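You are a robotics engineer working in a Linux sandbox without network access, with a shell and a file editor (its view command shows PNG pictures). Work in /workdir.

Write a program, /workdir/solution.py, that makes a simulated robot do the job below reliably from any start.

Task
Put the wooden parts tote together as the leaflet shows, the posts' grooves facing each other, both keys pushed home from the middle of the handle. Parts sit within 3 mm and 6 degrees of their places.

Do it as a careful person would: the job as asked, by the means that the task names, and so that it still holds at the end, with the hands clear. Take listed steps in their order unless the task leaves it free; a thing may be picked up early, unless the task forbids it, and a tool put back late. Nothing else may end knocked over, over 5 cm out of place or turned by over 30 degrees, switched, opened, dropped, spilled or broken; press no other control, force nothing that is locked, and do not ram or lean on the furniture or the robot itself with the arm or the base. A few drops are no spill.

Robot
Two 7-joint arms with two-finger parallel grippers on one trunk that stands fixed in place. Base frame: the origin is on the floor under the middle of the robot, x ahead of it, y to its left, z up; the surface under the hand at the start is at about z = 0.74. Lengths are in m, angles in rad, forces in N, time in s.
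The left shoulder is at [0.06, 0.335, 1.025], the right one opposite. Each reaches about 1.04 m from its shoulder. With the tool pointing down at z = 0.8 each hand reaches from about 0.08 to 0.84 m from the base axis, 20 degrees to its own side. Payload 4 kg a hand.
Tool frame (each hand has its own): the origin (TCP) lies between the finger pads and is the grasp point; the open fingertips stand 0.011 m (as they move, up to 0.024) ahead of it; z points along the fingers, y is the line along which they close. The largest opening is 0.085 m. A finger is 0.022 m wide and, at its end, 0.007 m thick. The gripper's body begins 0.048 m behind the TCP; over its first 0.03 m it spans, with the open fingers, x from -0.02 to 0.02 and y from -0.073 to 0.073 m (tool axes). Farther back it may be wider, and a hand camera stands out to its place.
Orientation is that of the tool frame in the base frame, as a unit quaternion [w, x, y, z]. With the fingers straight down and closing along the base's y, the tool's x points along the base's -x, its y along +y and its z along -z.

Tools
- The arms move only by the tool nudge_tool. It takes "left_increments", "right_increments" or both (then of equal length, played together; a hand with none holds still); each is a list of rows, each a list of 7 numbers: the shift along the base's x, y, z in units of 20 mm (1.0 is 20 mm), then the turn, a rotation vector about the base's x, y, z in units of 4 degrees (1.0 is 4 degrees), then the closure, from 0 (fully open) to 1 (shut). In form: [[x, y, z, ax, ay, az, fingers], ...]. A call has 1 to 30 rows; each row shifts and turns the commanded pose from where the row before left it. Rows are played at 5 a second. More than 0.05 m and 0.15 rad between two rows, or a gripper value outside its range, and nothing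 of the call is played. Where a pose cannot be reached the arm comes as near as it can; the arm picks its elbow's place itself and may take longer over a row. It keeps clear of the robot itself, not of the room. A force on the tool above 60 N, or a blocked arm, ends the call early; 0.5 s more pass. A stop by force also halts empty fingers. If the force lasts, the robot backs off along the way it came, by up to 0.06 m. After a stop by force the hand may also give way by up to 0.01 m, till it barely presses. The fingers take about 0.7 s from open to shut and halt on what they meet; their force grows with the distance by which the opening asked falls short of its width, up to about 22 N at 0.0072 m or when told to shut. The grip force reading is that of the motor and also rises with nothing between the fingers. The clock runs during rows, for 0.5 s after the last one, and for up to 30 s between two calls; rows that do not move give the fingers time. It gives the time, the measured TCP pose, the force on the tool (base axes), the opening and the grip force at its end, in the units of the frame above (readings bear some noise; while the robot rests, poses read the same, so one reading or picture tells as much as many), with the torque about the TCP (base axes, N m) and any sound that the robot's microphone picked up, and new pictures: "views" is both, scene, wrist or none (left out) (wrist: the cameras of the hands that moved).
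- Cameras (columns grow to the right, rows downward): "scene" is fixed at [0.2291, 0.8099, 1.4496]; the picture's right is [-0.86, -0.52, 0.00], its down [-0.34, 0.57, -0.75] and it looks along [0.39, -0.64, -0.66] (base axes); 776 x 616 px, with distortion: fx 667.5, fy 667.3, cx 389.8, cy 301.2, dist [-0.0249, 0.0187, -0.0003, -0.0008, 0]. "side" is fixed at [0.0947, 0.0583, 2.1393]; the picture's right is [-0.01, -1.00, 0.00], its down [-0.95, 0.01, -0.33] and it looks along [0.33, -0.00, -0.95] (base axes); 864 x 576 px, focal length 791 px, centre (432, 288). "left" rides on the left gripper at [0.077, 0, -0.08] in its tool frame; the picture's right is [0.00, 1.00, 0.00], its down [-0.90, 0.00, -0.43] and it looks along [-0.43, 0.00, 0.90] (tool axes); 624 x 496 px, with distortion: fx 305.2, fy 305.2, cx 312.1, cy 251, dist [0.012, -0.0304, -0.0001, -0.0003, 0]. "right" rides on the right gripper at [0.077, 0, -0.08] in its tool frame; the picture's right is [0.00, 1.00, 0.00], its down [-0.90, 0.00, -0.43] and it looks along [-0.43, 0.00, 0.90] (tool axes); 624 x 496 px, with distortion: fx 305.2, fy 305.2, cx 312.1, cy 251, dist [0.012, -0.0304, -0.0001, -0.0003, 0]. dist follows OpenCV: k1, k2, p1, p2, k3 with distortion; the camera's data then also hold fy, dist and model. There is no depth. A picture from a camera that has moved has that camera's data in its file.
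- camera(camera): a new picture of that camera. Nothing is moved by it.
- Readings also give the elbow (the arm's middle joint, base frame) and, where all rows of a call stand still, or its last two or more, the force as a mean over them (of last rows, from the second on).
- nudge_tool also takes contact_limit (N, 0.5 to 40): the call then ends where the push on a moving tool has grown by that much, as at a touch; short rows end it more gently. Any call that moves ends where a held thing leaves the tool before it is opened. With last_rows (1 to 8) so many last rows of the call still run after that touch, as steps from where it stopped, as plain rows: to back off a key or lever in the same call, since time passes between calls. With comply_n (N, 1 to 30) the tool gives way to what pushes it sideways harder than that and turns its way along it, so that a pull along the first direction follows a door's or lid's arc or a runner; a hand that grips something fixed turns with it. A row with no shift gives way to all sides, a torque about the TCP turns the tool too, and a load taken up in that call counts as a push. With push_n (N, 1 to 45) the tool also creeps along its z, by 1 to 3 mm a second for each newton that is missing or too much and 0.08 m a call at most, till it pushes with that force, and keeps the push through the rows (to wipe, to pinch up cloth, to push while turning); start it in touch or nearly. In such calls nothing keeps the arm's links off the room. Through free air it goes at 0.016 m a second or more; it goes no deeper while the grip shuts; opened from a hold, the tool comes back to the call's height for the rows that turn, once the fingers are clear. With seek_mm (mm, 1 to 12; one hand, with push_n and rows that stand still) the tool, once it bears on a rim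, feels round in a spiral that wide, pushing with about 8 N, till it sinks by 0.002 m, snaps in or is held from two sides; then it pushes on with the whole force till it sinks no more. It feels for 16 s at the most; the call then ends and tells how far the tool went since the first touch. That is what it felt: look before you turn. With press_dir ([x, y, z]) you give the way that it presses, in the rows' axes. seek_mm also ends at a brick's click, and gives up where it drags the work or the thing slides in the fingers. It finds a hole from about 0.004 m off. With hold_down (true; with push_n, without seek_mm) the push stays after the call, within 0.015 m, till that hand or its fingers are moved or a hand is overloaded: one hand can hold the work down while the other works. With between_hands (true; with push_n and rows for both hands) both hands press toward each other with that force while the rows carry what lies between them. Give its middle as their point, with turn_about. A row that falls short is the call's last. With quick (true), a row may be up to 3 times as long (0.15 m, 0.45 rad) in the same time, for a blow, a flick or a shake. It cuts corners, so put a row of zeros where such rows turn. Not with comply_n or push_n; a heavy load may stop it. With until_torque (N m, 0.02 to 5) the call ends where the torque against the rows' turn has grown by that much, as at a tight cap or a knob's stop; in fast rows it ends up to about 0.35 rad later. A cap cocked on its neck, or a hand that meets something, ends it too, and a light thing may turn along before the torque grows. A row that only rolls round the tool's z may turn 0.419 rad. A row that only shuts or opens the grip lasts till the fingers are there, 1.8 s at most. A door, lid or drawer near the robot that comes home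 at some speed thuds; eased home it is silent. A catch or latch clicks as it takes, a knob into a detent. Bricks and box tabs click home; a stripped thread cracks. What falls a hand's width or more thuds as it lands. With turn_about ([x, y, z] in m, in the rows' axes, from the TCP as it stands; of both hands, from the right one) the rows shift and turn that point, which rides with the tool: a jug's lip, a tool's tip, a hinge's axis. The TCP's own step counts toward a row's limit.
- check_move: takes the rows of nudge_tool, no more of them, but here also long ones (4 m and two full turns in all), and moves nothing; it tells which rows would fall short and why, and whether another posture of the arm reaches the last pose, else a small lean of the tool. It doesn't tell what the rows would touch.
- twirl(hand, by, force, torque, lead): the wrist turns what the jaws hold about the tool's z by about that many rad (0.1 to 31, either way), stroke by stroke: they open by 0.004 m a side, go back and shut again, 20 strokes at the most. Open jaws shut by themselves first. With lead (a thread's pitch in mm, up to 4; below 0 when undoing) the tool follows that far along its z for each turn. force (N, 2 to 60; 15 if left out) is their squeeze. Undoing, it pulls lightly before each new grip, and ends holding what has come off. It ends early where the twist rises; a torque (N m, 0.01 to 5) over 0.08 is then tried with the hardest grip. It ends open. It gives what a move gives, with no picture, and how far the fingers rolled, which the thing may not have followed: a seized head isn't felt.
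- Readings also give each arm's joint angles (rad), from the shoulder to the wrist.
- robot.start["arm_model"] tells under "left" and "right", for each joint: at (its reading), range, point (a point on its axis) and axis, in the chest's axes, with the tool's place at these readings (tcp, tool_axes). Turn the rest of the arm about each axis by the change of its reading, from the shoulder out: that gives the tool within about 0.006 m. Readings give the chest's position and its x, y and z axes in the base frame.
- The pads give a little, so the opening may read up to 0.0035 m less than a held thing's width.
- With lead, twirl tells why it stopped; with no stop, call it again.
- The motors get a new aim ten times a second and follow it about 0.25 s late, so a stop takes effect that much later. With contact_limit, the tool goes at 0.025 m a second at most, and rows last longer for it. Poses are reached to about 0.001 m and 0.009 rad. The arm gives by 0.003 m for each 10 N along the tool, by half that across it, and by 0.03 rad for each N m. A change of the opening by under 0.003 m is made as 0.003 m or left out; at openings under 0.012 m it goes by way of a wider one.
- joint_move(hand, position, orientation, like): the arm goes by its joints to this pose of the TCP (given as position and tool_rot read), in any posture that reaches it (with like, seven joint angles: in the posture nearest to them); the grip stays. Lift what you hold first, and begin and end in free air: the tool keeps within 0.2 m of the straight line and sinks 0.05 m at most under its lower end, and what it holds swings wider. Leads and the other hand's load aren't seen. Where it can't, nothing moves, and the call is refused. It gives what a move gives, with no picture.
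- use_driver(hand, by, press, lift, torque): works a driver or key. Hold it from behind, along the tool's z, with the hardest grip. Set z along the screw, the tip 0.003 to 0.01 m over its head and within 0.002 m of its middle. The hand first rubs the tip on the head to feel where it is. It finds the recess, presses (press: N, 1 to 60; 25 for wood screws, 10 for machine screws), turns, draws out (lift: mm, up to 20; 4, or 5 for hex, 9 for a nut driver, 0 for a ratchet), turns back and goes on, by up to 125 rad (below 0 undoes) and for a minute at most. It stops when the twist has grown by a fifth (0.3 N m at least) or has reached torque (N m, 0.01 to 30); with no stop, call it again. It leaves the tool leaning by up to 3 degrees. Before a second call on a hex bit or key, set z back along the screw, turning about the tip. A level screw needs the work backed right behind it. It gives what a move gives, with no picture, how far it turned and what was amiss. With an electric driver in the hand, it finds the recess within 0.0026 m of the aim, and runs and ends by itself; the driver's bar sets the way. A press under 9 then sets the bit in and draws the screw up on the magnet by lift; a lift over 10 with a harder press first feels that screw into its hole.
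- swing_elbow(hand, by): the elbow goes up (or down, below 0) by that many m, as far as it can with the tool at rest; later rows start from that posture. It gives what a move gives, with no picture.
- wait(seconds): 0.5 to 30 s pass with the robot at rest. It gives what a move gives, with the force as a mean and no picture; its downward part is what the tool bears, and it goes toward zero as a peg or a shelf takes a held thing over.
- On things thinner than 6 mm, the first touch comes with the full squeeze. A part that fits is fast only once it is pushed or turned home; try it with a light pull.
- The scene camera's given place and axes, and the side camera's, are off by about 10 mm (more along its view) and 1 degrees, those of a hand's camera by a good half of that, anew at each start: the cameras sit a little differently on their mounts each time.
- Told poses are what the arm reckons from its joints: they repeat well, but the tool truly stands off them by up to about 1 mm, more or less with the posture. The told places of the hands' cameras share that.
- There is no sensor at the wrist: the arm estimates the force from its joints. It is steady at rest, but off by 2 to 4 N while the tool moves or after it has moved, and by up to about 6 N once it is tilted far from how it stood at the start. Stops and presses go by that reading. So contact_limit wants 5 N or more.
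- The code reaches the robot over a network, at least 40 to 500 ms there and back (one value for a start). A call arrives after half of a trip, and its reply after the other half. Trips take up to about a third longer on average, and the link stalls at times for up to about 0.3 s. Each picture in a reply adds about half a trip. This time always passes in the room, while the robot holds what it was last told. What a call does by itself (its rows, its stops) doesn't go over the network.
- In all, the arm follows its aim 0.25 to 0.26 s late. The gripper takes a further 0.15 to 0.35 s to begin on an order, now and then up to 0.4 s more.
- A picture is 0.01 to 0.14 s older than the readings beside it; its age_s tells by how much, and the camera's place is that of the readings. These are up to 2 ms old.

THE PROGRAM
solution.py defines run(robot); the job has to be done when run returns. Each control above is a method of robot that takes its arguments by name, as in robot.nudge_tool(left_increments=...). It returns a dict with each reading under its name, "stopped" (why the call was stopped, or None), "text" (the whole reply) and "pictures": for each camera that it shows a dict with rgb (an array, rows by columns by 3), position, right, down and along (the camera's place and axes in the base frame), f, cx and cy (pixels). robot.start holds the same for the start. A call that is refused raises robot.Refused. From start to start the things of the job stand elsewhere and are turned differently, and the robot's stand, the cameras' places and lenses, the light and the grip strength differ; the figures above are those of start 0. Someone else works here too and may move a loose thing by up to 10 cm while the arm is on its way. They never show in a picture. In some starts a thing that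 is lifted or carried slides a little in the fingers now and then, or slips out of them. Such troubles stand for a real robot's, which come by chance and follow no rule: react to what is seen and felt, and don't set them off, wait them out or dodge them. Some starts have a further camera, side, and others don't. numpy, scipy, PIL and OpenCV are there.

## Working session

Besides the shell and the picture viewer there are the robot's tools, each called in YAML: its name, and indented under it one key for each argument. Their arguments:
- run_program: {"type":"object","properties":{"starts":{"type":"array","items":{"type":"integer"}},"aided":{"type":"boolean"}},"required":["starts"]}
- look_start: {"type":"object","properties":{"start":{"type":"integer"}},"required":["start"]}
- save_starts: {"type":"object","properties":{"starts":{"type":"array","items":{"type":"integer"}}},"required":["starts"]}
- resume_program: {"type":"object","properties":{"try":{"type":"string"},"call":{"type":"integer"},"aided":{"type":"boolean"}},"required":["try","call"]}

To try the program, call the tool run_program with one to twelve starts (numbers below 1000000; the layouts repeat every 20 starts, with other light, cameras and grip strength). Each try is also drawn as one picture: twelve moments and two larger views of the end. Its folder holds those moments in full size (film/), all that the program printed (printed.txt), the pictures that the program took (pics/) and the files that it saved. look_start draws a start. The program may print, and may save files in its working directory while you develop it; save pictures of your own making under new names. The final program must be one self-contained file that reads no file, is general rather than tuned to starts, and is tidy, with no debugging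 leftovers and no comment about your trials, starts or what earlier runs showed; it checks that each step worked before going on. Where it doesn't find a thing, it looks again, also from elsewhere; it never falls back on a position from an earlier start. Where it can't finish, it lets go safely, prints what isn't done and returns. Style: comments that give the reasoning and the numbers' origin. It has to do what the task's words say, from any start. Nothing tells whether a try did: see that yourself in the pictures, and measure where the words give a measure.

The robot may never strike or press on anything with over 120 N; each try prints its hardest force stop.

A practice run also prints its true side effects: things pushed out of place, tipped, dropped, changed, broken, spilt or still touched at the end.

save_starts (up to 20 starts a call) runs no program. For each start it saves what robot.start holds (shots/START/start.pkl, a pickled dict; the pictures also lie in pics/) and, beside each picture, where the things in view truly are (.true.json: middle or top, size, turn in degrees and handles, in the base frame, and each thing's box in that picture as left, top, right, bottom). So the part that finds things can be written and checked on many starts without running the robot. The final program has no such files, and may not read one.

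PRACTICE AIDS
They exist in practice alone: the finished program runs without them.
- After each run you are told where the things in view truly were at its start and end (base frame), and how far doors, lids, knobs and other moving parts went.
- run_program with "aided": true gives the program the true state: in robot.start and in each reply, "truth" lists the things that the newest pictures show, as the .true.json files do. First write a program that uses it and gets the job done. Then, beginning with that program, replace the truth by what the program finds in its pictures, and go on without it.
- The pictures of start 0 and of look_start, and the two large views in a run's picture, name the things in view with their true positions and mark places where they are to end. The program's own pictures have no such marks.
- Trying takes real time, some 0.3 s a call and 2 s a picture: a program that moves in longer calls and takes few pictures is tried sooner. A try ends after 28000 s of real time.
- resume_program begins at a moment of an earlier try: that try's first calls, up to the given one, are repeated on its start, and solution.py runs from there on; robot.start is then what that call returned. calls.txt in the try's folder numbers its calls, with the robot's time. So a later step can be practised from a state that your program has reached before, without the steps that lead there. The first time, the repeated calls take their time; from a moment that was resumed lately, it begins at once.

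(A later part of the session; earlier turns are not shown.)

```bash
cd /workdir && cat src/30_arm.py; cat dev/hooks.py; cat dev/x_drop.py
```

```text
# ---------------------------------------------------------------- the arms

UPPER_ARM, FOREARM, WRIST = 420.8, 314.3, 310     # from the arm model; the last is wrist to TCP
LONGEST = 729                                     # shoulder to wrist, with the elbow still bent by 15 degrees
ARM_PLAY = (1, 1, 1, 0.2, 0.2, 0.2)               # how far the tool truly stands off its reading
GRIP_PLAY = (1, 0.6, 1, 0.4, 1, 0.4)              # the pads fix a part's plane; within it, it is less sure
FIRM = 130                                        # mm2 on a pad; with less, a part has thrice that play
PAD_MIDDLE = 12                                   # the fingers touch a part around this far behind their tips
PAD_GIVE = 4                                      # the opening may read 3.5 mm less than a held part's width
ROW_MM, ROW_DEGREES = 20, 4                       # the units of nudge_tool's rows
LIMBS = [prism([circle(0, 0, 130)], -60, length + 60) for length in (UPPER_ARM, FOREARM)] + [
    prism([circle(0, 0, 110)], -50, 90)]


def angle_about(axis, a, b):
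    return np.degrees(np.arctan2((np.cross(a, b) * axis).sum(-1), (a * b).sum(-1)))


def wrist_angles(tools, forearm):
    """The wrist's bend and the last joint's roll (0: the camera on the side away from the forearm)."""
    hinge = unit(np.cross(forearm, tools[..., :3, 2]))
    bend = np.degrees(np.arccos(np.clip((unit(forearm) * tools[..., :3, 2]).sum(-1), -1, 1)))
    return hinge, bend, angle_about(tools[..., :3, 2], hinge, -tools[..., :3, 1])


# Besides the joints' places: the shoulder's distance and bearing to the wrist, how far the upper arm leans from upright
# toward it, and the angles of the last three joints.
Posture = namedtuple('Posture', 'elbow wrist span bearing lean twist bend roll')
# The tool's pose in a part's frame, the part's width between the pads, how much less than the best
# the hold is liked, and how many mm2 of the part lie against a pad.
Grasp = namedtuple('Grasp', 'tool width cost area')


class Hand:
    """One arm: its readings, its reach, and the calls that move it."""

    def __init__(self, name, cell):
        self.name, self.cell = name, cell
        start = cell.robot.start
        shoulder = np.array(start['arm_model'][name]['point'][1]) @ start['chest axes']
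        self.shoulder = 1000 * (shoulder + start['chest position'])
        self.picture = start['pictures'][name]
        self.mount = Link(CAMERA, (6, 6, 6, 0.7, 0.7, 0.7))     # the camera's stated uncertainty
        self.link, self.load, self.width, self.area = Link(SAME), None, 0, 0
        self.read(start)
        self.aim, self.goal, self.closure = self.tool, self.tool, 0
        self.mishaps = []       # the poses that it was bound for when something went wrong

    def read(self, reply):
        w, x, y, z = reply[self.name + '_tool_rot']
        self.tool = shift(*1000 * np.array(reply[self.name + '_position']))
        self.tool[:3, :3] = Rotation.from_quat((x, y, z, w)).as_matrix()
        self.elbow = 1000 * np.array(reply[self.name + '_elbow'])
        self.gap = 1000 * reply[self.name + '_finger_gap']
        self.force = np.array(reply[self.name + '_contact_force'])
        # Views keep the link of their moment, so each reading gets a new one.
        slack, self.link = self.link.slack, Link(self.tool, ARM_PLAY)
        self.link.slack = slack
        if self.load:
            self.load.links = (self.link, *self.load.links[1:])

    def reading_for(self, now, then):
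        """The tool reading at which something that rides on the tool goes from one pose to another."""
        return then @ inv(now) @ self.tool

    def hold(self, part, grasp):
        """Makes a part ride on the tool.  It can slide and turn about the middle of the pads."""
        pads = shift(z=fingertip(grasp.width) - PAD_MIDDLE)
        play = np.multiply(GRIP_PLAY, 1 if grasp.area >= FIRM else 3)
        part.links = self.link, Link(pads, play), Link(inv(grasp.tool @ pads))
        self.load, self.width, self.area = part, grasp.width, grasp.area

    @property
    def grasp(self):
        return Grasp(inv(self.load.pose) @ self.link.pose, self.width, 0, self.area)

    @property
    def shape(self):
        return hand_shape(round(self.gap)).at(self.link.pose)

    def body(self, tool=None):
        """The whole arm, as it stands or as it would at a tool pose."""
        tool, elbow = (self.tool, self.elbow) if tool is None else (tool, self.posture(tool).elbow)
        joints = self.shoulder, elbow, carry(tool, -WRIST * Z), tool[:3, 3]
        side = np.cross(joints[2] - joints[0], Z)
        return join(hand_shape(round(self.gap)).at(tool),
                    *(limb.at(frame(a, side, b - a)) for limb, a, b in zip(LIMBS, joints, joints[1:])))

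    # ---- reach

    def posture(self, tools):
        """The arm's posture, with the elbow straight up, for one tool pose or an array of them."""
        wrist = tools[..., :3, 3] - WRIST * tools[..., :3, 2]
        span = norm(wrist - self.shoulder, axis=-1, keepdims=True)
        out = (wrist - self.shoulder) / span
        along = (UPPER_ARM ** 2 - FOREARM ** 2 + span ** 2) / (2 * span)
        level = unit(np.cross(Z, out))
        elbow = self.shoulder + along * out + np.sqrt(np.maximum(UPPER_ARM ** 2 - along ** 2, 0)) * np.cross(out, level)
        hinge, bend, roll = wrist_angles(tools, wrist - elbow)
        return Posture(elbow, wrist, span[..., 0], angle_about(Z, Y, level), angle_about(level, Z, elbow - self.shoulder),
                       angle_about(unit(wrist - elbow), level, hinge), bend, roll)

    def strain(self, tools):
        """0 for an easy pose, more toward the limits, and endless beyond them.  The joints end at a bend
        of 117 and a roll of 175 degrees.  Near a bend of 0 the wrist would have to flip, and near a lean of 0
        the shoulder, which then takes up to 90 degrees more than the bearing."""
        p = self.posture(tools)
        share = np.stack([(p.span - 680) / (LONGEST - 680), (400 - p.span) / 100, (abs(p.bearing) - 60) / 22, (22 - p.lean) / 20,
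                          (abs(p.twist) - 70) / 50, (p.bend - 95) / 18, (40 - p.bend) / 20, (abs(p.roll) - 120) / 42], -1).clip(0)
        return np.where(share.max(-1) > 1, np.inf, (share ** 2).sum(-1))

    def dislike(self, tool):
        """As strain, for coming near a pose at which something went wrong, so that the next attempt differs."""
        return sum(max(2 - apart(tool @ CAMERA, other @ CAMERA)[0] / 75, 0) for other in self.mishaps)

    def leaned(self, tool, longest=LONGEST - 6):
        """The pose itself, or where that is too far, the least tilt of it that brings the wrist in reach."""
        back, home = -tool[:3, 2], self.shoulder - tool[:3, 3]
        allowed = (WRIST ** 2 + home @ home - longest ** 2) / (2 * WRIST * norm(home))
        excess = np.arccos(np.clip(back @ unit(home), -1, 1)) - np.arccos(np.clip(allowed, -1, 1))
        return turn(np.cross(back, home), np.degrees(excess), tool[:3, 3]) @ tool if excess > 0 else tool

    def roll_now(self):
        return wrist_angles(self.tool, carry(self.tool, -WRIST * Z) - self.elbow)[2]

    def can_follow(self, tools, roll, leeway):
        """Whether the arm gets through these poses from the given roll, without winding past its stop.
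        It may begin outside the limits, as long as it gets no worse than by a leeway."""
        p = self.posture(np.array(tools))
        rolls = np.unwrap(np.r_[roll, p.roll], period=360)[1:]
        limits = ((p.span, LONGEST), (-p.span, -300), (abs(p.bearing), 85), (-p.lean, 3),
                  (abs(p.twist), 125), (p.bend, 114), (-p.bend, -15), (abs(rolls), 166))
        return abs(rolls[-1]) < 175 and all(values.max() <= max(limit, values[0] + leeway) for values, limit in limits)

    def arm_clearance(self, tools, obstacles):
        """How near the limbs' surfaces come to a shape.  They are up to 60 mm thick about their axes, and
        the elbow may have drifted 100 mm outward."""
        p = self.posture(np.array(tools))
        ends = np.broadcast_to(self.shoulder, p.elbow.shape), p.elbow, p.wrist, p.wrist + 70 * np.array(tools)[:, :3, 2]
        axes = [point for a, b in zip(ends, ends[1:]) for point in np.linspace(a, b, 7)[2:]]
        drifted = p.elbow + 100 * np.sign(self.shoulder[1]) * unit(np.cross(Z, p.wrist - self.shoulder))
        return obstacles.distance(np.concatenate(axes + [drifted]), 100).min() - 60

    def legs(self, path):
        """A path in pieces, in each of which the elbow drifts little.  It does so by about a quarter of
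        the tool's turn, and fast while the upper arm is nearly upright."""
        leg, drift = [], 0
        for last, tool in zip([self.tool] + path, path):
            leg.append(tool)
            drift += max(1, apart(last, tool)[1] / 4, 2.5 * (self.posture(tool).lean < 14))
            if drift >= 7 or tool is path[-1]:
                yield leg
                leg, drift = [], 0

    # ---- moving

    def play(self, tools, gap=None, **options):
        """Takes the tool through the poses.  Returns why it was stopped, or None."""
        if gap is not None:
            self.closure = float(np.clip(1 - gap / WIDEST, 0, 1))
        poses = [self.aim]
        for tool in tools:
            poses += line(poses[-1], tool, 36, 8)
        rows = [[*(b[:3, 3] - a[:3, 3]) / ROW_MM, *np.degrees(untwist(b @ inv(a))[3:]) / ROW_DEGREES, self.closure]
                for a, b in zip(poses, poses[1:])]
        stopped = None
        for k in range(0, len(rows), 30):
            stopped = self.cell.call('nudge_tool', **{self.name + '_increments': np.array(rows[k:k + 30]).tolist()}, **options)
            if stopped:
                break
        # The rows go on from the commanded pose, which no reading tells.  The joints stick and slip
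        # about it by some 0.3 mm, so it is tracked as a running mean of the readings.
        length, degrees = apart(poses[-1], self.tool)
        lost = stopped or length > 2.5 or degrees > 1 or 'push_n' in options
        self.aim = self.tool if lost else poses[-1] @ twist(0.35 * untwist(inv(poses[-1]) @ self.tool))
        #DEV log('   play', self.name, len(rows), options or '', 'err', (self.tool - poses[-1])[:3, 3].round(1), round(degrees, 2), 'F', self.force, 'gap', round(self.gap, 1), 'swivel', round(self.swivel()), 'roll', round(self.roll_now()), stopped or '', level=2)
        self.cell.check_loads()
        return stopped

    def move(self, *tools, **options):
        """As play, with a last row at rest, in which the arm catches up."""
        return self.play([*tools, tools[-1]], **options)

    def set_gap(self, gap):
        self.play([self.aim], gap=gap)

    def swivel(self):
        """How far the elbow stands from straight up, in degrees about the line to the wrist."""
        p = self.posture(self.tool)
        out = unit(p.wrist - self.shoulder)
        return angle_about(out, np.cross(out, Z), np.cross(out, self.elbow - self.shoulder))

    def raise_elbow(self):
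        """The elbow drifts aside as the tool turns: outward it would meet the room's wall, inward the trunk."""
        lift = self.posture(self.tool).elbow[2] - self.elbow[2]
        if abs(self.swivel()) > 18 and lift > 6:
            #DEV before = self.swivel()
            self.cell.call('swing_elbow', hand=self.name, by=float(lift + 15) / 1000)
            self.aim = self.tool
            #DEV log('   raised elbow', self.name, round(lift), 'swivel', round(before), round(self.swivel()), level=2)


def turnings(start, goal):
    """Ways from one orientation to another, each as its angle and a function of the progress: spinning
    about the vertical or about the tool, the short or the long way round."""
    a, b = Rotation.from_matrix(start[:3, :3]), Rotation.from_matrix(goal[:3, :3])
    about_z = Rotation.from_rotvec
    for upright in (True, False):
        x, y, z, w = (b * a.inv() if upright else a.inv() * b).as_quat(canonical=True)
        short = 2 * np.arctan2(z, w)
        for spin in (short, short - np.copysign(2 * np.pi, short)):
            rest = (about_z(-spin * Z) * b * a.inv() if upright else a.inv() * b * about_z(-spin * Z)).as_rotvec()

            def at(t, upright=upright, spin=spin, rest=rest):
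                spun, tilted = about_z(np.outer(t, spin * Z)), Rotation.from_rotvec(np.outer(t, rest))
                return (spun * tilted * a if upright else a * tilted * spun).as_matrix()
            yield np.degrees(np.hypot(spin, norm(rest))), at


def routes(hand, start, goal):
    """Paths to try, the plainest first: up, across while turning, and down; then the same by way of a
    point nearer the shoulder or to either side."""
    top = max(start[2, 3], goal[2, 3])
    middle = (start[:3, 3] + goal[:3, 3]) / 2
    inward = unit((hand.shoulder - middle) * (1, 1, 0))
    detours = [0 * X, 120 * inward, 240 * inward, 140 * np.cross(Z, inward), -140 * np.cross(Z, inward), -120 * inward]
    longest = max(LONGEST - 12, *hand.posture(np.array([start, goal])).span)
    for detour, rise in itertools.product(detours, (None, 0, 40, 80, 130, 190, 260)):
        a, b = (start, goal) if rise is None else (shift(z=top + rise - pose[2, 3]) @ pose for pose in (start, goal))
        corners = np.array([a[:3, 3], (a[:3, 3] + b[:3, 3]) / 2 + detour, b[:3, 3]])
        for degrees, orientation in turnings(start, goal):
            n = int(max(norm(np.diff(corners, axis=0), axis=1).sum() / 28, degrees / 7)) + 2
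            t = np.linspace(0, 1, n)
            across = np.tile(SAME, (n, 1, 1))
            across[:, :3, :3] = orientation(t)
            across[:, :3, 3] = np.transpose([np.interp(t, (0, 0.5, 1), c) for c in corners.T])
            yield [start] + [hand.leaned(tool, longest) for tool in line(start, a)[:-1] + list(across) + line(b, goal)]


def grown_route(hand, start, goal, free):
    """A path for when no plain one will do, or None.  From either end grows a tree of straight moves that `free`
    allows: by turns, one reaches out for an easy pose taken at random, and the other for where that one got to."""
    random = np.random.default_rng(0)
    low, high = np.sort([start[:3, 3], goal[:3, 3]], 0) + [(-200, -200, 0), (200, 200, 250)]
    trees = [[start]], [[goal]]

    def reach(tree, aim):
        path = min(tree, key=lambda path: np.dot(apart(path[-1], aim), (1, 3)))
        for tool in line(path[-1], aim):
            if not free([path[-1], tool]):
                return path, False
            path = path + [tool]
            tree.append(path)
        return path, True

    aims = [shift(z=60) @ start, shift(z=60) @ goal] + [
        frame(random.uniform(low, high), random.normal(size=3), random.normal(size=3) * 0.4 - Z) for _ in range(400)]
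    for k, aim in enumerate(aims):
        if k < 2 or hand.strain(aim) < 1:
            one, _ = reach(trees[k % 2], aim)
            other, met = reach(trees[1 - k % 2], one[-1])
            if met:
                return (one + other[-2::-1])[::1 - 2 * (k % 2)]
    return None
# ---- development hooks (never in the final file)
import pickle as _pk, io as _io, time as _time, traceback as _tb, base64 as _b64, zlib as _zl
_LOG = open('log.txt', 'w'); _FITS = open('fits.pkl', 'wb'); _N = [0, 0.0, None]; _KEEP = [0]
np.set_printoptions(suppress=True, linewidth=200, legacy='1.25')
def log(*a, level=1):
    print(f'{_N[0]:4d} {_N[1]:6.1f}', *a, file=_LOG, flush=True)
class _P(_pk.Pickler):
    def persistent_id(self, o):
        if isinstance(o, _Robot): return ('robot',)
        if isinstance(o, dict) and 'rgb' in o and 'serial' in o: return ('pic', o['serial'], {k: v for k, v in o.items() if k != 'rgb'}, o['rgb'].shape)
        if isinstance(o, np.ndarray) and o.ndim >= 2 and o.shape[0] > 400 and o.shape[1] > 400 and not (_KEEP[0] and o.ndim == 2): return ('none',)
        if id(o) in _IDS: return ('g', _IDS[id(o)])
_IDS = {id(v): k for k, v in globals().items() if k[0] != '_' and (isinstance(v, (Kind, Shape)) or isinstance(v, type) and v.__module__ == Link.__module__)}
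def _dump(o):
    f = _io.BytesIO(); _P(f).dump(o); return _zl.compress(f.getvalue(), 1)
def record_fit(views, things, reaches, only):
    _pk.dump((_N[0], _dump((views, things, reaches, only))), _FITS); _FITS.flush()
def truth(tag=''):
    for t in (_N[2] or {}).get('truth', []): log('TRUTH', tag, {k: v for k, v in t.items() if k not in ('box', 'boxes')})
def final(job):
    checkpoint(job); views = job.look_at_tote(); truth('end')
    for seat in job.seats[5:]: job.seen_in(seat, seat.part, views)
def checkpoint(job):
    for v in job.easel.portraits: v.colours
    _KEEP[0] = 1; open(f'state_{_N[0]}.pkl', 'wb').write(_dump(job)); _KEEP[0] = 0
class _Robot:
    def __init__(s, r):
        s.r = r; s.Refused = r.Refused; s.start = r.start
        for c, p in s.start.get('pictures', {}).items(): p['serial'] = f'000_{c}'
    def __getattr__(s, name):
        def f(**k):
            _N[0] += 1
            r = getattr(s.r, name)(**k); _N[1] = r.get('time_s', _N[1]); _N[2] = r
            for c, p in r.get('pictures', {}).items(): p['serial'] = f'{_N[0]:03d}_{c}'
            if r.get('sound') or 'sound' in r.get('text', '') or 'heard' in r.get('text', ''): log('SOUND', [l for l in r['text'].splitlines() if 'sound' in l or 'heard' in l])
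            if r.get('stopped') and 'contact_limit' not in k: log('TEXT', r['text'][:400])
            return r
        return f
class _U(_pk.Unpickler):
    def persistent_load(self, p):
        if p[0] == 'robot': return self.robot
        if p[0] == 'pic': return dict(p[2], rgb=np.zeros(p[3], np.uint8))
        if p[0] == 'g': return globals()[p[1]]
_Job = Job
def Job(robot):
    if 'state' not in OPTS: return _Job(robot)
    u = _U(_io.BytesIO(_zl.decompress(_b64.b64decode(OPTS['state'])))); u.robot = robot
    _N[0] = int(OPTS['call']); job = u.load(); _Job.survey = lambda self: None
    job.easel.portraits = [v for v in job.easel.portraits if v.__dict__.get('colours') is not None]
    return job
_IDS[id(_Job)] = '_Job'
_run = run
def run(robot):
    t = _time.time()
    try:
        if 'extra' in OPTS: exec(OPTS['extra'], globals())
        _run(_Robot(robot))
    except Exception:
        log(_tb.format_exc()); print(_tb.format_exc()[-800:])
    log('END real', round(_time.time() - t), 'cpu', round(_time.process_time()))
# practice: lets parts fall on purpose, to exercise the recovery
_follow = Cell.follow
_DROP = {}
def _fol(self, hand, path):
    if 'rng' not in _DROP:
        _DROP['rng'] = r = np.random.default_rng(int(self.robot.start['pictures']['left']['rgb'].sum()) if 'state' not in OPTS else 0)
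        _DROP['seats'] = {k for k in range(len(self.seats)) if r.random() < (0.14 if k < 4 else 0.33 if k < 15 else 0.15) and 'state' not in OPTS}
        log('DROPS', _DROP['seats'])
    k = next((k for k, s in enumerate(self.seats) if not s.part), None)
    if hand.load and path and k in _DROP['seats'] and len(path) > 3:
        _DROP['seats'].remove(k)
        cut = int(_DROP['rng'].integers(1, len(path) - (6 if hand.load.kind is KEY and len(path) > 9 else 1)))
        _follow(self, hand, path[:cut])
        log('DROP', hand.load.kind.name, carry(inv(self.kit.pose) @ hand.load.pose, middle_of(hand.load.kind)).round())
        part, hand.load = hand.load, None
        part.links = (Link(part.pose),)
        hand.play(path[cut:cut + 2], gap=min(hand.width + 10, 85))
        hand.move(hand.aim)
        self.lose(part)
        raise Trouble(f'the {part.kind.name} slipped out (on purpose)')
    return _follow(self, hand, path)
Cell.follow = _fol
_fetch = _Job.fetch
def _f(self, seat, parts):
    try: return _fetch(self, seat, parts)
    except Trouble as t:
        if 'no hand can take' in str(t):
            _DROP['none'] = _DROP.get('none', 0) + 1
            if _DROP['none'] > 1: log('FATAL', t); truth('fatal'); raise SystemError(str(t))
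        raise
_Job.fetch = _f
```

```bash
cd /workdir && cat src/00_geometry.py src/10_kit.py; cat dev/replay.py dev/show.py dev/vis.py
```

```text
"""Builds the wooden parts tote in the leaflet's order, with two arms.

The kit is known as a set of solids.  The hands' cameras are calibrated on it, and every
part is found, and then set into its joint, by fitting the edges of those solids to the
pictures: one hand carries the part while the other holds its camera on the joint.

Lengths are in mm.  A pose is a 4 x 4 matrix; unless said otherwise, in the robot's base frame.
"""
import functools
import itertools
from collections import namedtuple

import cv2
import numpy as np
from scipy.spatial import cKDTree
from scipy.spatial.transform import Rotation

inv, norm = np.linalg.inv, np.linalg.norm
X, Y, Z = np.eye(3)
SAME = np.eye(4)


class Trouble(Exception):
    """A step went wrong; the message says how."""


class Impasse(Exception):
    """Nothing is left to try."""


# ---------------------------------------------------------------- poses

def unit(v):
    return v / np.maximum(norm(v, axis=-1, keepdims=True), 1e-12)


def twist(v):
    """The pose made of a shift v[:3] and a rotation vector v[3:]."""
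    pose = np.eye(4)
    pose[:3, :3] = cv2.Rodrigues(np.array(v[3:], float))[0]
    pose[:3, 3] = v[:3]
    return pose


def untwist(pose):
    return np.r_[pose[:3, 3], Rotation.from_matrix(pose[:3, :3]).as_rotvec()]


def shift(x=0, y=0, z=0):
    pose = np.eye(4)
    pose[:3, 3] = x, y, z
    return pose


def turn(axis, degrees, about=(0, 0, 0)):
    pose = twist(np.r_[0, 0, 0, unit(axis) * np.radians(degrees)])
    pose[:3, 3] = about - pose[:3, :3] @ about
    return pose


def frame(origin, y, z):
    """The pose with the given z axis and a y axis as near as can be to the given one."""
    pose = shift(*origin)
    x = unit(np.cross(y, z))
    pose[:3, :3] = np.c_[x, np.cross(unit(z), x), unit(z)]
    return pose


def carry(pose, points):
    return np.asarray(points) @ pose[:3, :3].T + pose[:3, 3]


def apart(a, b):
    """How far two poses are from each other, in mm and in degrees."""
    v = untwist(inv(a) @ b)
    return norm(v[:3]), np.degrees(norm(v[3:]))


def line(a, b, step=25, angle=7):
    """Evenly spaced poses from a (left out) to b."""
    length, degrees = apart(a, b)
    n = int(max(1, np.ceil(length / step), np.ceil(degrees / angle)))
    v = untwist(inv(a) @ b)
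    return [a @ twist(v * k / n) for k in range(1, n + 1)]


# ---------------------------------------------------------------- solids

class Shape:
    """Edges, to be seen in pictures; convex blocks and points along their edges, to keep clear of.

    A block has eight corners and three pairs of opposite faces.  A face is a plane
    (n, d) with n . p + d > 0 outside.
    """

    def __init__(self, edges, corners, faces, points):
        self.edges = np.reshape(edges, (-1, 2, 3))
        self.corners = np.reshape(corners, (-1, 8, 3))
        self.faces = np.reshape(faces, (-1, 6, 4))
        self.points = np.reshape(points, (-1, 3))

    def at(self, pose):
        return Shape(carry(pose, self.edges), carry(pose, self.corners), self.faces @ inv(pose), carry(pose, self.points))

    def with_edges(self, edges=()):
        return Shape(edges, self.corners, self.faces, self.points)

    def grown(self, by):
        """The blocks alone, each of their faces moved outward."""
        corners = self.corners + 1.7 * by * unit(self.corners - self.corners.mean(1, keepdims=True))
        return Shape([], corners, self.faces - (0, 0, 0, by), self.points)

    def bounds(self):
        return self.corners.min(1), self.corners.max(1)

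    def distance(self, points, horizon):
        """Each point's distance from the blocks (below 0 inside), up to the horizon."""
        low, high = self.bounds
        out = np.full(len(points), float(horizon))
        blocks = np.flatnonzero(((points.max(0) > low - horizon) & (points.min(0) < high + horizon)).all(1))
        near = np.ones((len(points), len(blocks)), bool)
        for k in range(3):
            near &= points[:, k, None] > low[blocks, k] - horizon
            near &= points[:, k, None] < high[blocks, k] + horizon
        i, j = np.nonzero(near)
        faces = self.faces[blocks[j]]
        out_by = np.einsum('nfk,nk->nf', faces[..., :3], points[i]) + faces[..., 3]
        out_by = np.maximum(out_by[:, ::2], out_by[:, 1::2])
        np.minimum.at(out, i, norm(np.maximum(out_by, 0), axis=1) + np.minimum(out_by.max(1), 0))
        return out


def join(*shapes):
    return Shape(*(np.concatenate([getattr(s, name) for s in shapes]) for name in ('edges', 'corners', 'faces', 'points')))


def prism(loops, low, high):
    """The outline loops[0] in x and y, less the holes loops[1:], from z = low to high."""
    sides = [(a, b) for loop in loops for a, b in zip(loop, loop[1:] + loop[:1])]
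    edges = [e for a, b in sides
             for e in ([(*a, low), (*b, low)], [(*a, high), (*b, high)], [(*a, low), (*a, high)])]
    corners, faces = [], []
    levels = sorted({round(y, 6) for loop in loops for _, y in loop})
    # Between two levels that have a corner on them the outline falls into trapezoids.
    for y0, y1 in zip(levels, levels[1:]):
        middle = (y0 + y1) / 2
        cuts = []
        for a, b in sides:
            if (a[1] - middle) * (b[1] - middle) < 0:
                slope = (b[0] - a[0]) / (b[1] - a[1])
                cuts.append((a[0] + slope * (middle - a[1]), slope))
        cuts.sort()
        for (x0, k0), (x1, k1) in zip(cuts[::2], cuts[1::2]):
            corners.append([(x + k * (y - middle), y, z)
                            for x, k in ((x0, k0), (x1, k1)) for y in (y0, y1) for z in (low, high)])
            planes = np.array([[-1, k0, 0, x0 - k0 * middle], [1, -k1, 0, k1 * middle - x1],
                               [0, -1, 0, y0], [0, 1, 0, -y1], [0, 0, -1, low], [0, 0, 1, -high]])
            faces.append(planes / norm(planes[:, :3], axis=1, keepdims=True))
    # With points 6 mm apart along the edges, no panel is thin enough to pass between them.
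    points = np.concatenate([np.linspace(a, b, int(norm(np.subtract(b, a)) / 6) + 2) for a, b in edges])
    return Shape(edges, corners, faces, np.unique(points.round(3), axis=0))


def rectangle(x, y, width, length):
    return [(x + i * width / 2, y + j * length / 2) for i, j in ((-1, -1), (1, -1), (1, 1), (-1, 1))]


def circle(x, y, diameter, sides=8):
    angles = (np.arange(sides) + 0.5) * 2 * np.pi / sides
    radius = diameter / 2 / np.cos(np.pi / sides)
    return [(x + radius * np.cos(a), y + radius * np.sin(a)) for a in angles]


def mirrored(half):
    return half + [(-u, v) for u, v in half[::-1]]


def box(x, y, width, length, low, high):
    return prism([rectangle(x, y, width, length)], low, high)


def sheet(loops, thickness):
    """A plate with its outline in y and z, and its thickness along x."""
    return prism(loops, -thickness / 2, thickness / 2).at(frame((0, 0, 0), Z, X))


def clearance(moving, pose, fixed, horizon):
    """The gap between two shapes, the first at a pose.  Where two polyhedra meet, an edge of
    one enters the other, so it is enough to try the edges of each against the other."""
    mine = carry(pose, moving.points)
    near = ((fixed.points > mine.min(0) - horizon) & (fixed.points < mine.max(0) + horizon)).all(1)
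    gap = fixed.distance(mine, horizon).min()
    if near.any():
        gap = min(gap, moving.distance(carry(inv(pose), fixed.points[near]), horizon).min())
    return gap


class Link:
    """One step in a chain of poses: where it should be, how far it may be off (one standard
    deviation, in mm and degrees along its own axes), and how far it was last seen to be off."""

    def __init__(self, home, play=(0,) * 6):
        self.set(home, play)

    def set(self, home, play=(0,) * 6):
        self.put(home)
        self.play = np.r_[play[:3], np.radians(play[3:])]

    def put(self, home):
        self.home, self.slack = home, np.zeros(6)

    @property
    def pose(self):
        return self.home @ twist(self.slack)


def chained(links):
    return functools.reduce(np.matmul, [link.pose for link in links], SAME)


# ---------------------------------------------------------------- the kit
# All sizes are measured on the kit.  A part's origin is the middle of its underside and its
# length runs along y.  The kit's origin is on the mat, under the middle of the tote's base,
# with x away from the robot.

PALE, WALNUT, BLUE, MAT, UNKNOWN = range(5)
TABLE_Z = 740
BOARD = 14            # the thickness of the board that the kit is laid out on
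BASE_SIZE = np.array([164, 254])
FLOOR = 18            # the top of the base
CORNER = (60, 105)    # the posts' places on the base
POST_TOP = 94         # a post's shoulder; its dowel stands 13 mm higher
SIGNS = (1, -1)


def base_shape():
    sockets = [rectangle(i * CORNER[0], j * CORNER[1], 22.5, 22.5) for i in SIGNS for j in SIGNS]
    groove = rectangle(0, 0, 6.6, 184.7)
    outline = rectangle(0, 0, *BASE_SIZE)
    edges = join(prism([outline], 0, FLOOR), prism(sockets, 4, FLOOR), prism([groove], 11.5, FLOOR)).edges
    solid = join(prism([outline, groove] + sockets, 0, FLOOR), prism([outline], 0, 4), prism([groove], 0, 11.5))
    return solid.with_edges(edges)


def post_shape():
    """The grooves face +x and +y."""
    s, g, d = 10.9, 3.65, 4.6
    outline = [(-s, -s), (s, -s), (s, -g), (d, -g), (d, g), (s, g), (s, s), (g, s), (g, d), (-g, d), (-g, s), (-s, s)]
    return join(prism([outline], 0, POST_TOP), prism([circle(0, 0, 8)], POST_TOP, 107).with_edges())


def long_divider_shape():
    slots = [(y + u, z) for y in (51, 0, -51)
             for u, z in ((4.8, 65.9), (3.5, 63.2), (3.5, 35.5), (-3.5, 35.5), (-3.5, 63.2), (-4.8, 65.9))]
    end = [(92, 0), (92, 6.5), (101.4, 6.5), (101.4, 65.9)]
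    return sheet([end + slots + [(-u, v) for u, v in end[::-1]]], 5.8)


def rail_shape():
    bar = box(0, 0, 21.8, 236, 0, 8.9)
    rims = [prism([circle(0, j * CORNER[1], 9.1, 12)], 0, 8.9).edges[1::3] for j in SIGNS]
    return bar.with_edges(np.concatenate([bar.edges] + rims))


def key_shape():
    """The shank points along +y, flush with the underside; the origin is under the head's face."""
    return join(box(0, -6.3, 15.7, 12.6, 0, 15.8), prism([mirrored([(3.8, 0), (3.8, 21), (2.6, 25.2)])], 0, 7.6))


Kind = namedtuple('Kind', 'name shape colour')
BASE = Kind('base', base_shape(), PALE)
POST = Kind('post', post_shape(), WALNUT)
LONG = Kind('long divider', long_divider_shape(), PALE)
END = Kind('end panel', sheet([mirrored([(54.4, 0), (54.4, 78.8), (45.1, 78.8), (19, 138), (10.9, 138),
                                         (10.9, 166.9), (9.5, 169.9)]), rectangle(0, 154.5, 9.4, 10.2)], 5.8), PALE)
SIDE = Kind('side panel', sheet([rectangle(0, 39.4, 198.8, 78.8)], 5.8), BLUE)
SHORT = Kind('short divider', sheet([mirrored([(3.6, 31), (3.6, 2.7), (4.9, 0), (56.3, 0), (56.3, 59.5)])], 5.8), PALE)
RAIL = Kind('top rail', rail_shape(), WALNUT)
HANDLE = Kind('handle', prism([rectangle(0, 0, 36, 264)] + [rectangle(0, j * CORNER[1], 23, 7.1) for j in SIGNS], 0, 12), PALE)
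KEY = Kind('key', key_shape(), WALNUT)

# Where the board's racks hold the parts: x, y and z, and for a panel how far from its middle
# the two pairs of blocks stand that keep it upright.
RACKED = [(POST, -130, -190 - 60 * i, 0, None) for i in range(4)] + [
    (LONG, 100, 285, 0, 70), (END, 100, -205, 0, 35), (END, 100, -345, 0, 35),
    (SIDE, 45, 285, 0, 70), (SIDE, -10, 285, 0, 70),
    (SHORT, 35, -205, 0, 35), (SHORT, 35, -345, 0, 35), (SHORT, -30, -205, 0, 35),
    (RAIL, -80, 285, 8, None), (RAIL, -140, 285, 8, None), (HANDLE, -155, 0, 8, None)]


def fixture_shape():
    """All the pale wood that is fixed to the board: stops, bearers, blocks and the posts' rack."""
    stops = [box(i * 88, j * 76.2, 9.7, 39.7, 0, 7.8) for i in SIGNS for j in SIGNS]
    stops += [box(0, j * 133, 39.7, 9.7, 0, 7.8) for j in SIGNS]
    bearers = [box(x, y + j * 70, length, 7.7, 0, 7.8)
               for x, y, length in ((-155, 0, 49.7), (-110, 285, 99.5)) for j in SIGNS]
    blocks = [box(x + i * 8.5, y + j * spread, 10, 15.5, 0, 13.6)
              for _, x, y, _, spread in RACKED if spread for i in SIGNS for j in SIGNS]
    holes = [rectangle(x, y, 24, 24) for kind, x, y, _, _ in RACKED if kind is POST]
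    return join(*stops, *bearers, *blocks, prism([rectangle(-130, -280, 40, 220)] + holes, 0, 10))


FIXTURES = Kind('fixtures', fixture_shape(), PALE)
# The mat's own rim is too close to the board's for its edges to be told apart.
GREEN_MAT = Kind('mat', box(-23.6, 0, 343, 814, -BOARD, 0).with_edges(), MAT)
RIM = Kind('board', box(-23.6, 0, 349, 820, -BOARD, -0.5).with_edges(), PALE)

# What the arms keep out of besides the kit: the table, the wall beyond the board's right end,
# the tool rack on that wall, and the cloth in the corner.
ROOM = join(box(300, 0, 1200, 2400, -200, -BOARD), box(0, -770, 2000, 200, -200, 1200),
            box(-730, -635, 600, 70, 350, 900), box(330, -540, 230, 240, -BOARD, 40))
SURROUNDINGS = Kind('room', ROOM.with_edges(), UNKNOWN)
# The leaflet is a card of 422 x 304 mm that leans back at 61 degrees on an easel.  The origin is its foot's middle.
WEDGE = prism([[(0, 0), (210, 0), (147.4, 265.9)]], -211, 211).at(turn(X, 90))
EASEL = Kind('easel', WEDGE.with_edges(), UNKNOWN)
CARD = Kind('leaflet', WEDGE.with_edges(WEDGE.edges[[2, 6, 7, 8]]), UNKNOWN)


def middle_of(kind):
    return (kind.shape.corners.min((0, 1)) + kind.shape.corners.max((0, 1))) / 2


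class Thing:
    """A part or a piece of the board.  Its pose is the product of a chain of links."""

    def __init__(self, kind, *links):
        self.kind, self.links = kind, links
        self.seat = None
        self.grooves = np.zeros(4)      # of a post: what the views so far say of each side
        self.portraits = []             # of the easel: views that show the leaflet's print

    @property
    def pose(self):
        return chained(self.links)

    @property
    def solid(self):
        return self.kind.shape.at(self.pose)

    @property
    def own(self):
        """The link that moves this thing alone."""
        return [link for link in self.links if link.play.any()][-1]


# ---------------------------------------------------------------- the hands' shape

WIDEST = 85.2
PAD_LENGTH, PAD_WIDTH = 37.5, 22
# The camera's nominal place in the tool's frame; its z looks ahead, x is the picture's right.
CAMERA = frame((77, 0, -80), np.array([-0.903, 0, -0.431]), np.array([-0.431, 0, 0.903]))


def fingertip(gap):
    """How far the tips stand ahead of the TCP: they swing on 57 mm links, from 11 to 24 mm."""
    return np.sqrt(57.15 ** 2 - (gap / 2 - 5) ** 2) - 32.9


@functools.cache
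def hand_shape(gap):
    """The gripper, its camera and the wrist's end, in the tool's frame, for an opening in whole mm."""
    g, tip = gap / 2, fingertip(gap)
    knuckle = np.array([58, -66]) + np.array([8, -22]) * gap / WIDEST
    pad = [(g, tip), (g + 7.5, tip), (g + 9, tip - 22), (g + 14, tip - PAD_LENGTH), (g, tip - PAD_LENGTH)]
    follower = [(g + 1, tip - PAD_LENGTH), (g + 14, tip - 34), (g + 31, tip - 44), (g + 31, tip - 54), (g + 1, tip - 51)]
    inner = [(g + 1, tip - 44), (g + 14, tip - 50), (21, -96), (6, -90)]
    outer = [(g + 22, tip - 52), (g + 32, tip - 46), knuckle + (6, 3), knuckle + (4, -8), (30, -104), (30, -88), knuckle - (9, 0)]
    finger = join(sheet([pad], PAD_WIDTH), sheet([follower], 28), sheet([inner], 39), sheet([[tuple(p) for p in outer]], 16))
    return join(finger, finger.at(turn(Z, 180)), box(0, 0, 40, 44, -84, -52), prism([circle(0, 0, 80)], -142, -82),
                box(65, 0, 62, 30, -122, -82), box(-42, 0, 24, 26, -120, -82),
                prism([circle(0, 0, 94)], -230, -142), box(55, 0, 70, 94, -185, -140)).with_edges()
"""loads the fits recorded in a run, with their pictures"""
import pickle,zlib,io,glob,os,re,numpy as np,json
from PIL import Image
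def pictures(run):
    calls=[int(l.split()[0]) for l in open(f'/workdir/runs/{run}/calls.txt') if l.split()[-1]=='camera']
    files=sorted((f for f in glob.glob(f'/workdir/runs/{run}/pics/*.png') if not os.path.basename(f).startswith('000')),key=lambda f:int(os.path.basename(f).split('_')[0]))
    return dict(zip(calls[len(calls)-len(files):],files))
def fits(S,run,want=None):
    m=pictures(run)
    class U(pickle.Unpickler):
        def persistent_load(s,p):
            if p[0]=='pic':
                n,c=p[1].split('_'); f=m.get(int(n)) or f'/workdir/runs/{run}/pics/000_{c}.png'
                return dict(p[2],rgb=np.array(Image.open(f).convert('RGB')),file=f)
            if p[0]=='g': return S[p[1].replace('_Job','Job')]
    f=open(f'/workdir/runs/{run}/fits.pkl','rb')
    while True:
        try: n,d=pickle.load(f)
        except EOFError: return
        if want is None or want(n):
            o=U(io.BytesIO(zlib.decompress(d))).load()
            for v in o[0]:
                for k in('rgb','colours'): v.__dict__.pop(k,None)
            yield n,o
"""show.py run scale crop(px or 0) call...: overlays of the last fit at those calls, centred on the held/last part"""
import vis,replay,numpy as np,sys
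S=vis.load(); globals().update({k:v for k,v in S.items() if k[:2]!='__'})
run,scale,crop=sys.argv[1],float(sys.argv[2]),int(sys.argv[3]); plain='plain' in sys.argv; calls=[int(a) for a in sys.argv[4:] if a.isdigit()]
cols=int(([a[5:] for a in sys.argv if a[:5]=='cols=']+[2])[0])
last={}
for n,o in replay.fits(S,run,lambda n:n in calls): last[n]=o
ims=[]
for n in calls:
    views,things,reaches,only=last[n]
    if only!='locate': fit(views,things,reaches,only)
    part=only if isinstance(only,Thing) else next((t for t in things if len(t.links)==3 and t.links[0].play[0]>0 and t.links[0] is not things[0].links[0]),things[-1])
    for v in views:
        im=cv2.resize(np.array(v.picture['rgb']),None,fx=scale,fy=scale,interpolation=cv2.INTER_CUBIC) if plain else vis.overlay(S,v,things,scale)
        if crop:
            c=v.project(carry(inv(v.pose),reaches[1] if only=='locate' else carry(part.pose,part.kind.shape.corners.mean((0,1)))))*scale
            h=int(crop*scale/2); u,w=np.clip(c,h,np.array(im.shape[1::-1])-h).astype(int); im=im[w-h:w+h,u-h:u+h]
        ims.append(im)
vis.sheet(ims,cols=cols)
"""dev helpers: overlay of marks on a view"""
import numpy as np, cv2
from PIL import Image
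def overlay(S, view, things, scale=2, crop=None, hands=False):
    m=S['Marks'](view,things); blockers=view.hands
    im=cv2.resize(np.clip(view.rgb,0,255).astype(np.uint8),None,fx=scale,fy=scale,interpolation=cv2.INTER_CUBIC)
    if len(m.owner):
        f=m.found(); px=m.pixels
        for (u,v),w,ok in zip((px+.5)*scale-.5,m.weight,f):
            if w==0: continue
            c=(255,255,0) if w<.2 else ((0,255,0) if ok>.5 else (255,0,0))
            im[int(round(v)),int(round(u))]=c
            if scale>=2 and w>=.2: im[int(round(v))+1,int(round(u))]=c; im[int(round(v)),int(round(u))+1]=c
    if hands:
        for cs in S['carry'](np.linalg.inv(view.pose),blockers.corners):
            if cs[:,2].min()>5:
                h=cv2.convexHull(((view.project(cs)+.5)*scale).astype(np.int32)); cv2.polylines(im,[h],True,(255,0,255),1)
    if crop: x0,y0,x1,y1=[int(c*scale) for c in crop]; im=im[y0:y1,x0:x1]
    return im
def sheet(ims,out='/workdir/v/a.png',cols=2):
    h=max(i.shape[0] for i in ims); w=max(i.shape[1] for i in ims)
    W=np.zeros((h*((len(ims)+cols-1)//cols),w*cols,3),np.uint8)
    for k,i in enumerate(ims): W[(k//cols)*h:(k//cols)*h+i.shape[0],(k%cols)*w:(k%cols)*w+i.shape[1]]=i
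    Image.fromarray(W).save(out)
def load():
    import sys; sys.path.insert(0,'/workdir'); import build
    S={'record_fit':lambda *a:None,'log':lambda *a,**k:print(*a),'checkpoint':lambda *a:None,'truth':lambda *a:None,'final':lambda *a:None,'__name__':'sol'}
    open('/workdir/dev/sol.py','w').write(build.source(True))
    exec(compile(build.source(True),'/workdir/dev/sol.py','exec'),S); return S
```

```bash
cd /workdir && cat src/25_loose.py; ls runs | tail -30; ls runs/015_start42
```

```text
def groove_signs(view, things, post):
    """For a post's sides +x, +y, -x and -y: how much the view speaks for a groove (above 0) or against.
    A groove shows as a dark stripe down the side's middle, and as a notch in the shoulder."""
    spots = np.array([(10.9, 0, z) for z in range(6, 92, 5)] + [(8.2, y, POST_TOP) for y in (-1, -0.3, 0.3, 1)])
    normals = np.where(spots[:, 2:] < POST_TOP, X, Z)
    scene, signs = view.scene(things)[0], np.zeros(4)
    for side in range(4):
        pose = inv(view.pose) @ post.pose @ turn(Z, 90 * side)
        points = carry(pose, spots[:, None] + np.outer((0, 7.3, -7.3), Y))
        pixels = view.project(points)
        depth = cast(scene, (points / points[..., 2:]).reshape(-1, 3))[0].reshape(-1, 3)
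        usable = (((depth > points[..., 2] - 1) & view.shows(pixels)).all(1) & (norm(pixels[:, 1] - pixels[:, 2], axis=1) > 9)
                  & ((normals @ pose[:3, :3].T * unit(points[:, 0])).sum(1) < -0.3))
        shade = np.log(sample(view.rgb, pixels).mean(2) + 10)
        # Light that falls off across the side leaves the middle between its flanks; the grain is under 0.1.
        contrast = abs(shade[:, 0] - np.median(shade, axis=1))
        signs[side] = np.clip(contrast / 0.1 - 1, -1, 1)[usable].sum()
    return signs


def read_grooves(views, things, post):
    """Turns a post's model to the quarter that all views of it so far speak for.  Returns whether it had to."""
    signs = post.grooves + sum(groove_signs(view, things, post) for view in views)
    quarter = np.argmax(signs + np.roll(signs, -1))
    post.grooves = np.roll(signs, -quarter)
    #DEV log('  grooves', post.grooves.round(), quarter, level=2)
    if quarter:
        post.own.put(post.own.pose @ turn(Z, 90 * quarter))
    return bool(quarter)


# ---------------------------------------------------------------- things that lie loose

STRIDE = 2                            # px between the samples of a picture
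GRAIN = 2                             # mm between the samples of a surface
LOOSE_PLAY = (3, 3, 3, 4, 4, 4)       # how well an outline gives a pose


class Sight:
    """What a view shows beyond the things that are known."""

    def __init__(self, view, things):
        self.view = view
        seen = view.colours[::STRIDE, ::STRIDE]
        rays = view.rays(STRIDE * np.argwhere(np.ones_like(seen))[:, ::-1])
        scene, owners = view.scene(things)
        depth, block, _ = map(np.concatenate, zip(*(cast(scene, some) for some in np.array_split(rays, 16))))
        self.depth, owner = depth.reshape(seen.shape), owners[block].reshape(seen.shape)
        self.behind = carry(view.pose, rays * depth[:, None]).reshape(*seen.shape, 3)
        known = np.array([thing.kind.colour for thing in things] + [UNKNOWN, UNKNOWN])[owner]
        for k, thing in enumerate(things):
            for portrait in thing.portraits:
                pixels = portrait.project(carry(inv(portrait.pose), self.behind))
                known = np.where((owner == k) & (sample(np.uint8(portrait.colours), pixels, cv2.INTER_NEAREST) == seen), seen, known)
        telling = (owner < len(things)) & (view.rgb[::STRIDE, ::STRIDE].max(2) > 30)
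        self.news = np.where(telling & (seen != known), seen, UNKNOWN)
        # For each colour of part: 1 where it shows though nothing known has it, and -1 where the known shows.
        # Walnut that blurs into the mat passes for pale wood, and pale wood in deep shade for walnut.
        self.evidence = np.zeros((3, *seen.shape), np.float32)
        for colour in (PALE, WALNUT, BLUE):
            akin = (seen <= WALNUT) & (colour <= WALNUT)
            layer = np.select([self.news == colour, seen == colour, (seen == known) | (seen == MAT), akin], [1, 0.2, -1, 0.7], 0)
            self.evidence[colour] = cv2.GaussianBlur(np.float32(layer * telling), (0, 0), 0.6)

    def blobs(self, colour):
        """Patches of a colour that nothing known accounts for: the point behind each, and its area in mm2."""
        mask = cv2.morphologyEx(np.uint8(self.news == colour), cv2.MORPH_OPEN, np.ones((3, 3), np.uint8))
        count, labels = cv2.connectedComponents(mask)
        areas = (self.depth * STRIDE / self.view.focal[0]) ** 2
        return [(np.median(self.behind[labels == k], axis=0), areas[labels == k].sum()) for k in range(1, count)]


@functools.cache
def surface(kind):
    """Points on a grid all over a part's surface, and their normals times the area that each stands for."""
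    low, high = kind.shape.corners.min((0, 1)), kind.shape.corners.max((0, 1))
    counts = np.ceil((high - low) / GRAIN).astype(int)
    size = (high - low) / counts
    cells = low + size * (np.argwhere(np.ones(counts)) + 0.5)
    inside = np.pad(kind.shape.distance(cells, 1).reshape(counts) <= 0, 1).astype(int)
    points, normals = [], []
    for k, axis in enumerate(np.eye(3)):
        step = np.diff(inside, axis=k)
        points += list(low + size * (np.argwhere(step) - 0.5 + axis / 2))
        normals += list(np.outer(-step[step != 0], axis) * size.prod() / size[k])
    return np.array(points), np.array(normals)


@functools.cache
def skin(kind):
    """500 of the surface's points that stand for all, with their normals and their colours."""
    points, normals = surface(kind)
    chosen = np.random.default_rng(0).permutation(len(points))[:500]
    dowel = (points[chosen, 2] > POST_TOP + 2) & (kind is POST)
    return points[chosen], normals[chosen] * len(points) / len(chosen), np.where(dowel, PALE, kind.colour)


def likeness(kind, sights, poses, every=1):
    """For each pose: the area of the part's outline that the sights bear out, less what they deny; and its whole area."""
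    points, normals, colours = (values[::every] for values in skin(kind))
    score, whole = np.zeros((2, len(poses)))
    for sight in sights:
        seen = inv(sight.view.pose) @ poses
        spots = points @ seen[:, :3, :3].swapaxes(1, 2) + seen[:, None, :3, 3]
        areas = -every * ((normals @ seen[:, :3, :3].swapaxes(1, 2)) * unit(spots)).sum(2).clip(None, 0)
        pixels = sight.view.project(spots)
        u, v = np.moveaxis(np.rint(pixels.clip(0, sight.view.size - STRIDE) / STRIDE).astype(int), -1, 0)
        areas *= sight.view.shows(pixels) & (spots[..., 2] < sight.depth[v, u] + 2)
        score += (areas * sight.evidence[colours, v, u]).sum(1)
        whole += areas.sum(1)
    return score, whole


def resting_turns():
    """Each of a block's six faces downward, the underside first."""
    return [SAME, turn(X, 90), turn(Y, 90), turn(Y, -90), turn(X, -90), turn(X, 180)]


def outline_poses(kind, sights, solid, near):
    """Poses at which a part's outline fills a patch near a point, without sinking into the solid.  For each
    face that may lie downward, and for leaning poses, a family of guesses is shaken ever more gently;
    each keeps what improves it, and the worst drop out.  The families' winners come back, the best first."""
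    random = np.random.default_rng(0)
    corners = kind.shape.corners.reshape(-1, 3)
    middle, length = (corners.min(0) + corners.max(0)) / 2, np.ptp(corners, axis=0).max()
    probes = skin(kind)[0][:24]
    guesses = [turn(Z, yaw) @ rest for rest in resting_turns() for yaw in range(0, 360, 20)]
    guesses += [twist(np.r_[0, 0, 0, v]) for v in Rotation.random(36, random).as_rotvec()]
    poses = np.array([shift(*near + Z * (1 - carry(guess, corners - middle)[:, 2].min())) @ guess for guess in guesses])
    families, tries = len(poses) // 18, 24
    for k, spread in enumerate(np.geomspace(0.2, 0.008, 24)):
        # At first a guess keeps its face down.
        moves = random.normal(size=(len(poses) * tries, 6)) * spread * (length, length, length / 2, 1, 1, 1)
        moves *= random.random(moves.shape) < (0.9, 0.9, *[0.4 * (k > 3)] * 3, 0.6)
        moves[::tries] = 0
        shaken = np.repeat(poses, tries, 0)
        shaken[:, :3, :3] = Rotation.from_rotvec(moves[:, 3:]).as_matrix() @ shaken[:, :3, :3]
        shaken[:, :3, 3] += moves[:, :3]
        placed = shaken @ shift(*-middle)
        score, whole = likeness(kind, sights, placed, 4 if k < 10 else 2)
        sunk = -solid.distance((probes @ placed[:, :3, :3].swapaxes(1, 2) + placed[:, None, :3, 3]).reshape(-1, 3), 0)
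        score = (score - 0.5 * whole.mean() * sunk.reshape(len(placed), -1).mean(1)).reshape(-1, tries)
        size = len(poses) // families
        best = (np.argsort(-score.max(1).reshape(families, size))[:, :max(2, size - 1 - (size > 8))]
                + size * np.arange(families)[:, None]).ravel()
        poses, scores = shaken[tries * best + score[best].argmax(1)], score[best].max(1)
    return [poses[k] @ shift(*-middle) for k in np.argsort(-scores) if scores[k] > 0.7 * scores.max()]


def locate(kind, views, things, near, anchor):
    """A part of a kind that lies near a point, as a Thing on the anchor link, or None.  Its outline
    gives a few poses; each is fitted to the edges, and judged by outline and edges together."""
    #DEV record_fit(views, things, (kind, near), 'locate')
    sights = [Sight(view, things) for view in views]
    tried, best = [], (0, None)
    for pose in outline_poses(kind, sights, join(*(thing.solid for thing in things)), near):
        if kind in (SIDE, RAIL, HANDLE) and pose[2, 2] < 0:
            # These are the same either side up.
            pose = pose @ turn(Y, 180, kind.shape.corners.mean((0, 1)))
        if not any(length < 3 and degrees < 8 for length, degrees in (apart(pose, other) for other in tried)):
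            tried.append(pose)
            part = Thing(kind, anchor, Link(inv(anchor.pose) @ pose, LOOSE_PLAY))
            fit(views, things + [part], (5, 4), only=part)
            if kind is POST:
                read_grooves(views, things + [part], part)
            found, expected = fit(views, things + [part], (3, 2, 2, 1.5), only=part)[part]
            (score,), (whole,) = likeness(kind, sights, part.pose[None])
            #DEV log('    candidate', (inv(anchor.pose) @ part.pose)[:3, 3].round(1), 'up', part.pose[2, :3].round(2), 'heading', round(angle_about(Z, X, part.pose[:3, 1] * (1, 1, 0))), 'edges', round(found), round(expected), 'outline', round(score), round(whole), level=2)
            if found > 0.55 * expected > 10 and score > 0.35 * whole:
                best = max(best, (score * found / expected, part), key=lambda entry: entry[0])
    return best[1]
011_start2
011_start4
011_start5
011_start8
012_start2
013_start2
014_start20
014_start23
014_start24
014_start25
014_start27
014_start28
014_start29
014_start30
014_start31
014_start32
014_start37
014_start39
015_start40
015_start41
015_start42
015_start44
015_start45
015_start48
015_start49
015_start50
015_start52
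015_start53
015_start57
015_start58
calls.txt
film
film.png
fits.pkl
log.txt
pics
printed.txt
solution.py
state_1007.pkl
state_1023.pkl
state_1043.pkl
state_109.pkl
state_1092.pkl
state_1127.pkl
state_1184.pkl
state_1265.pkl
state_1350.pkl
state_1398.pkl
state_141.pkl
state_1435.pkl
state_1571.pkl
state_1625.pkl
state_1773.pkl
state_1829.pkl
state_186.pkl
state_1876.pkl
state_1938.pkl
state_2004.pkl
state_2075.pkl
state_215.pkl
state_2239.pkl
state_2245.pkl
state_2304.pkl
state_2408.pkl
state_260.pkl
state_309.pkl
state_323.pkl
state_421.pkl
state_671.pkl
state_73.pkl
state_744.pkl
state_796.pkl
state_834.pkl
state_855.pkl
state_908.pkl
state_951.pkl
```

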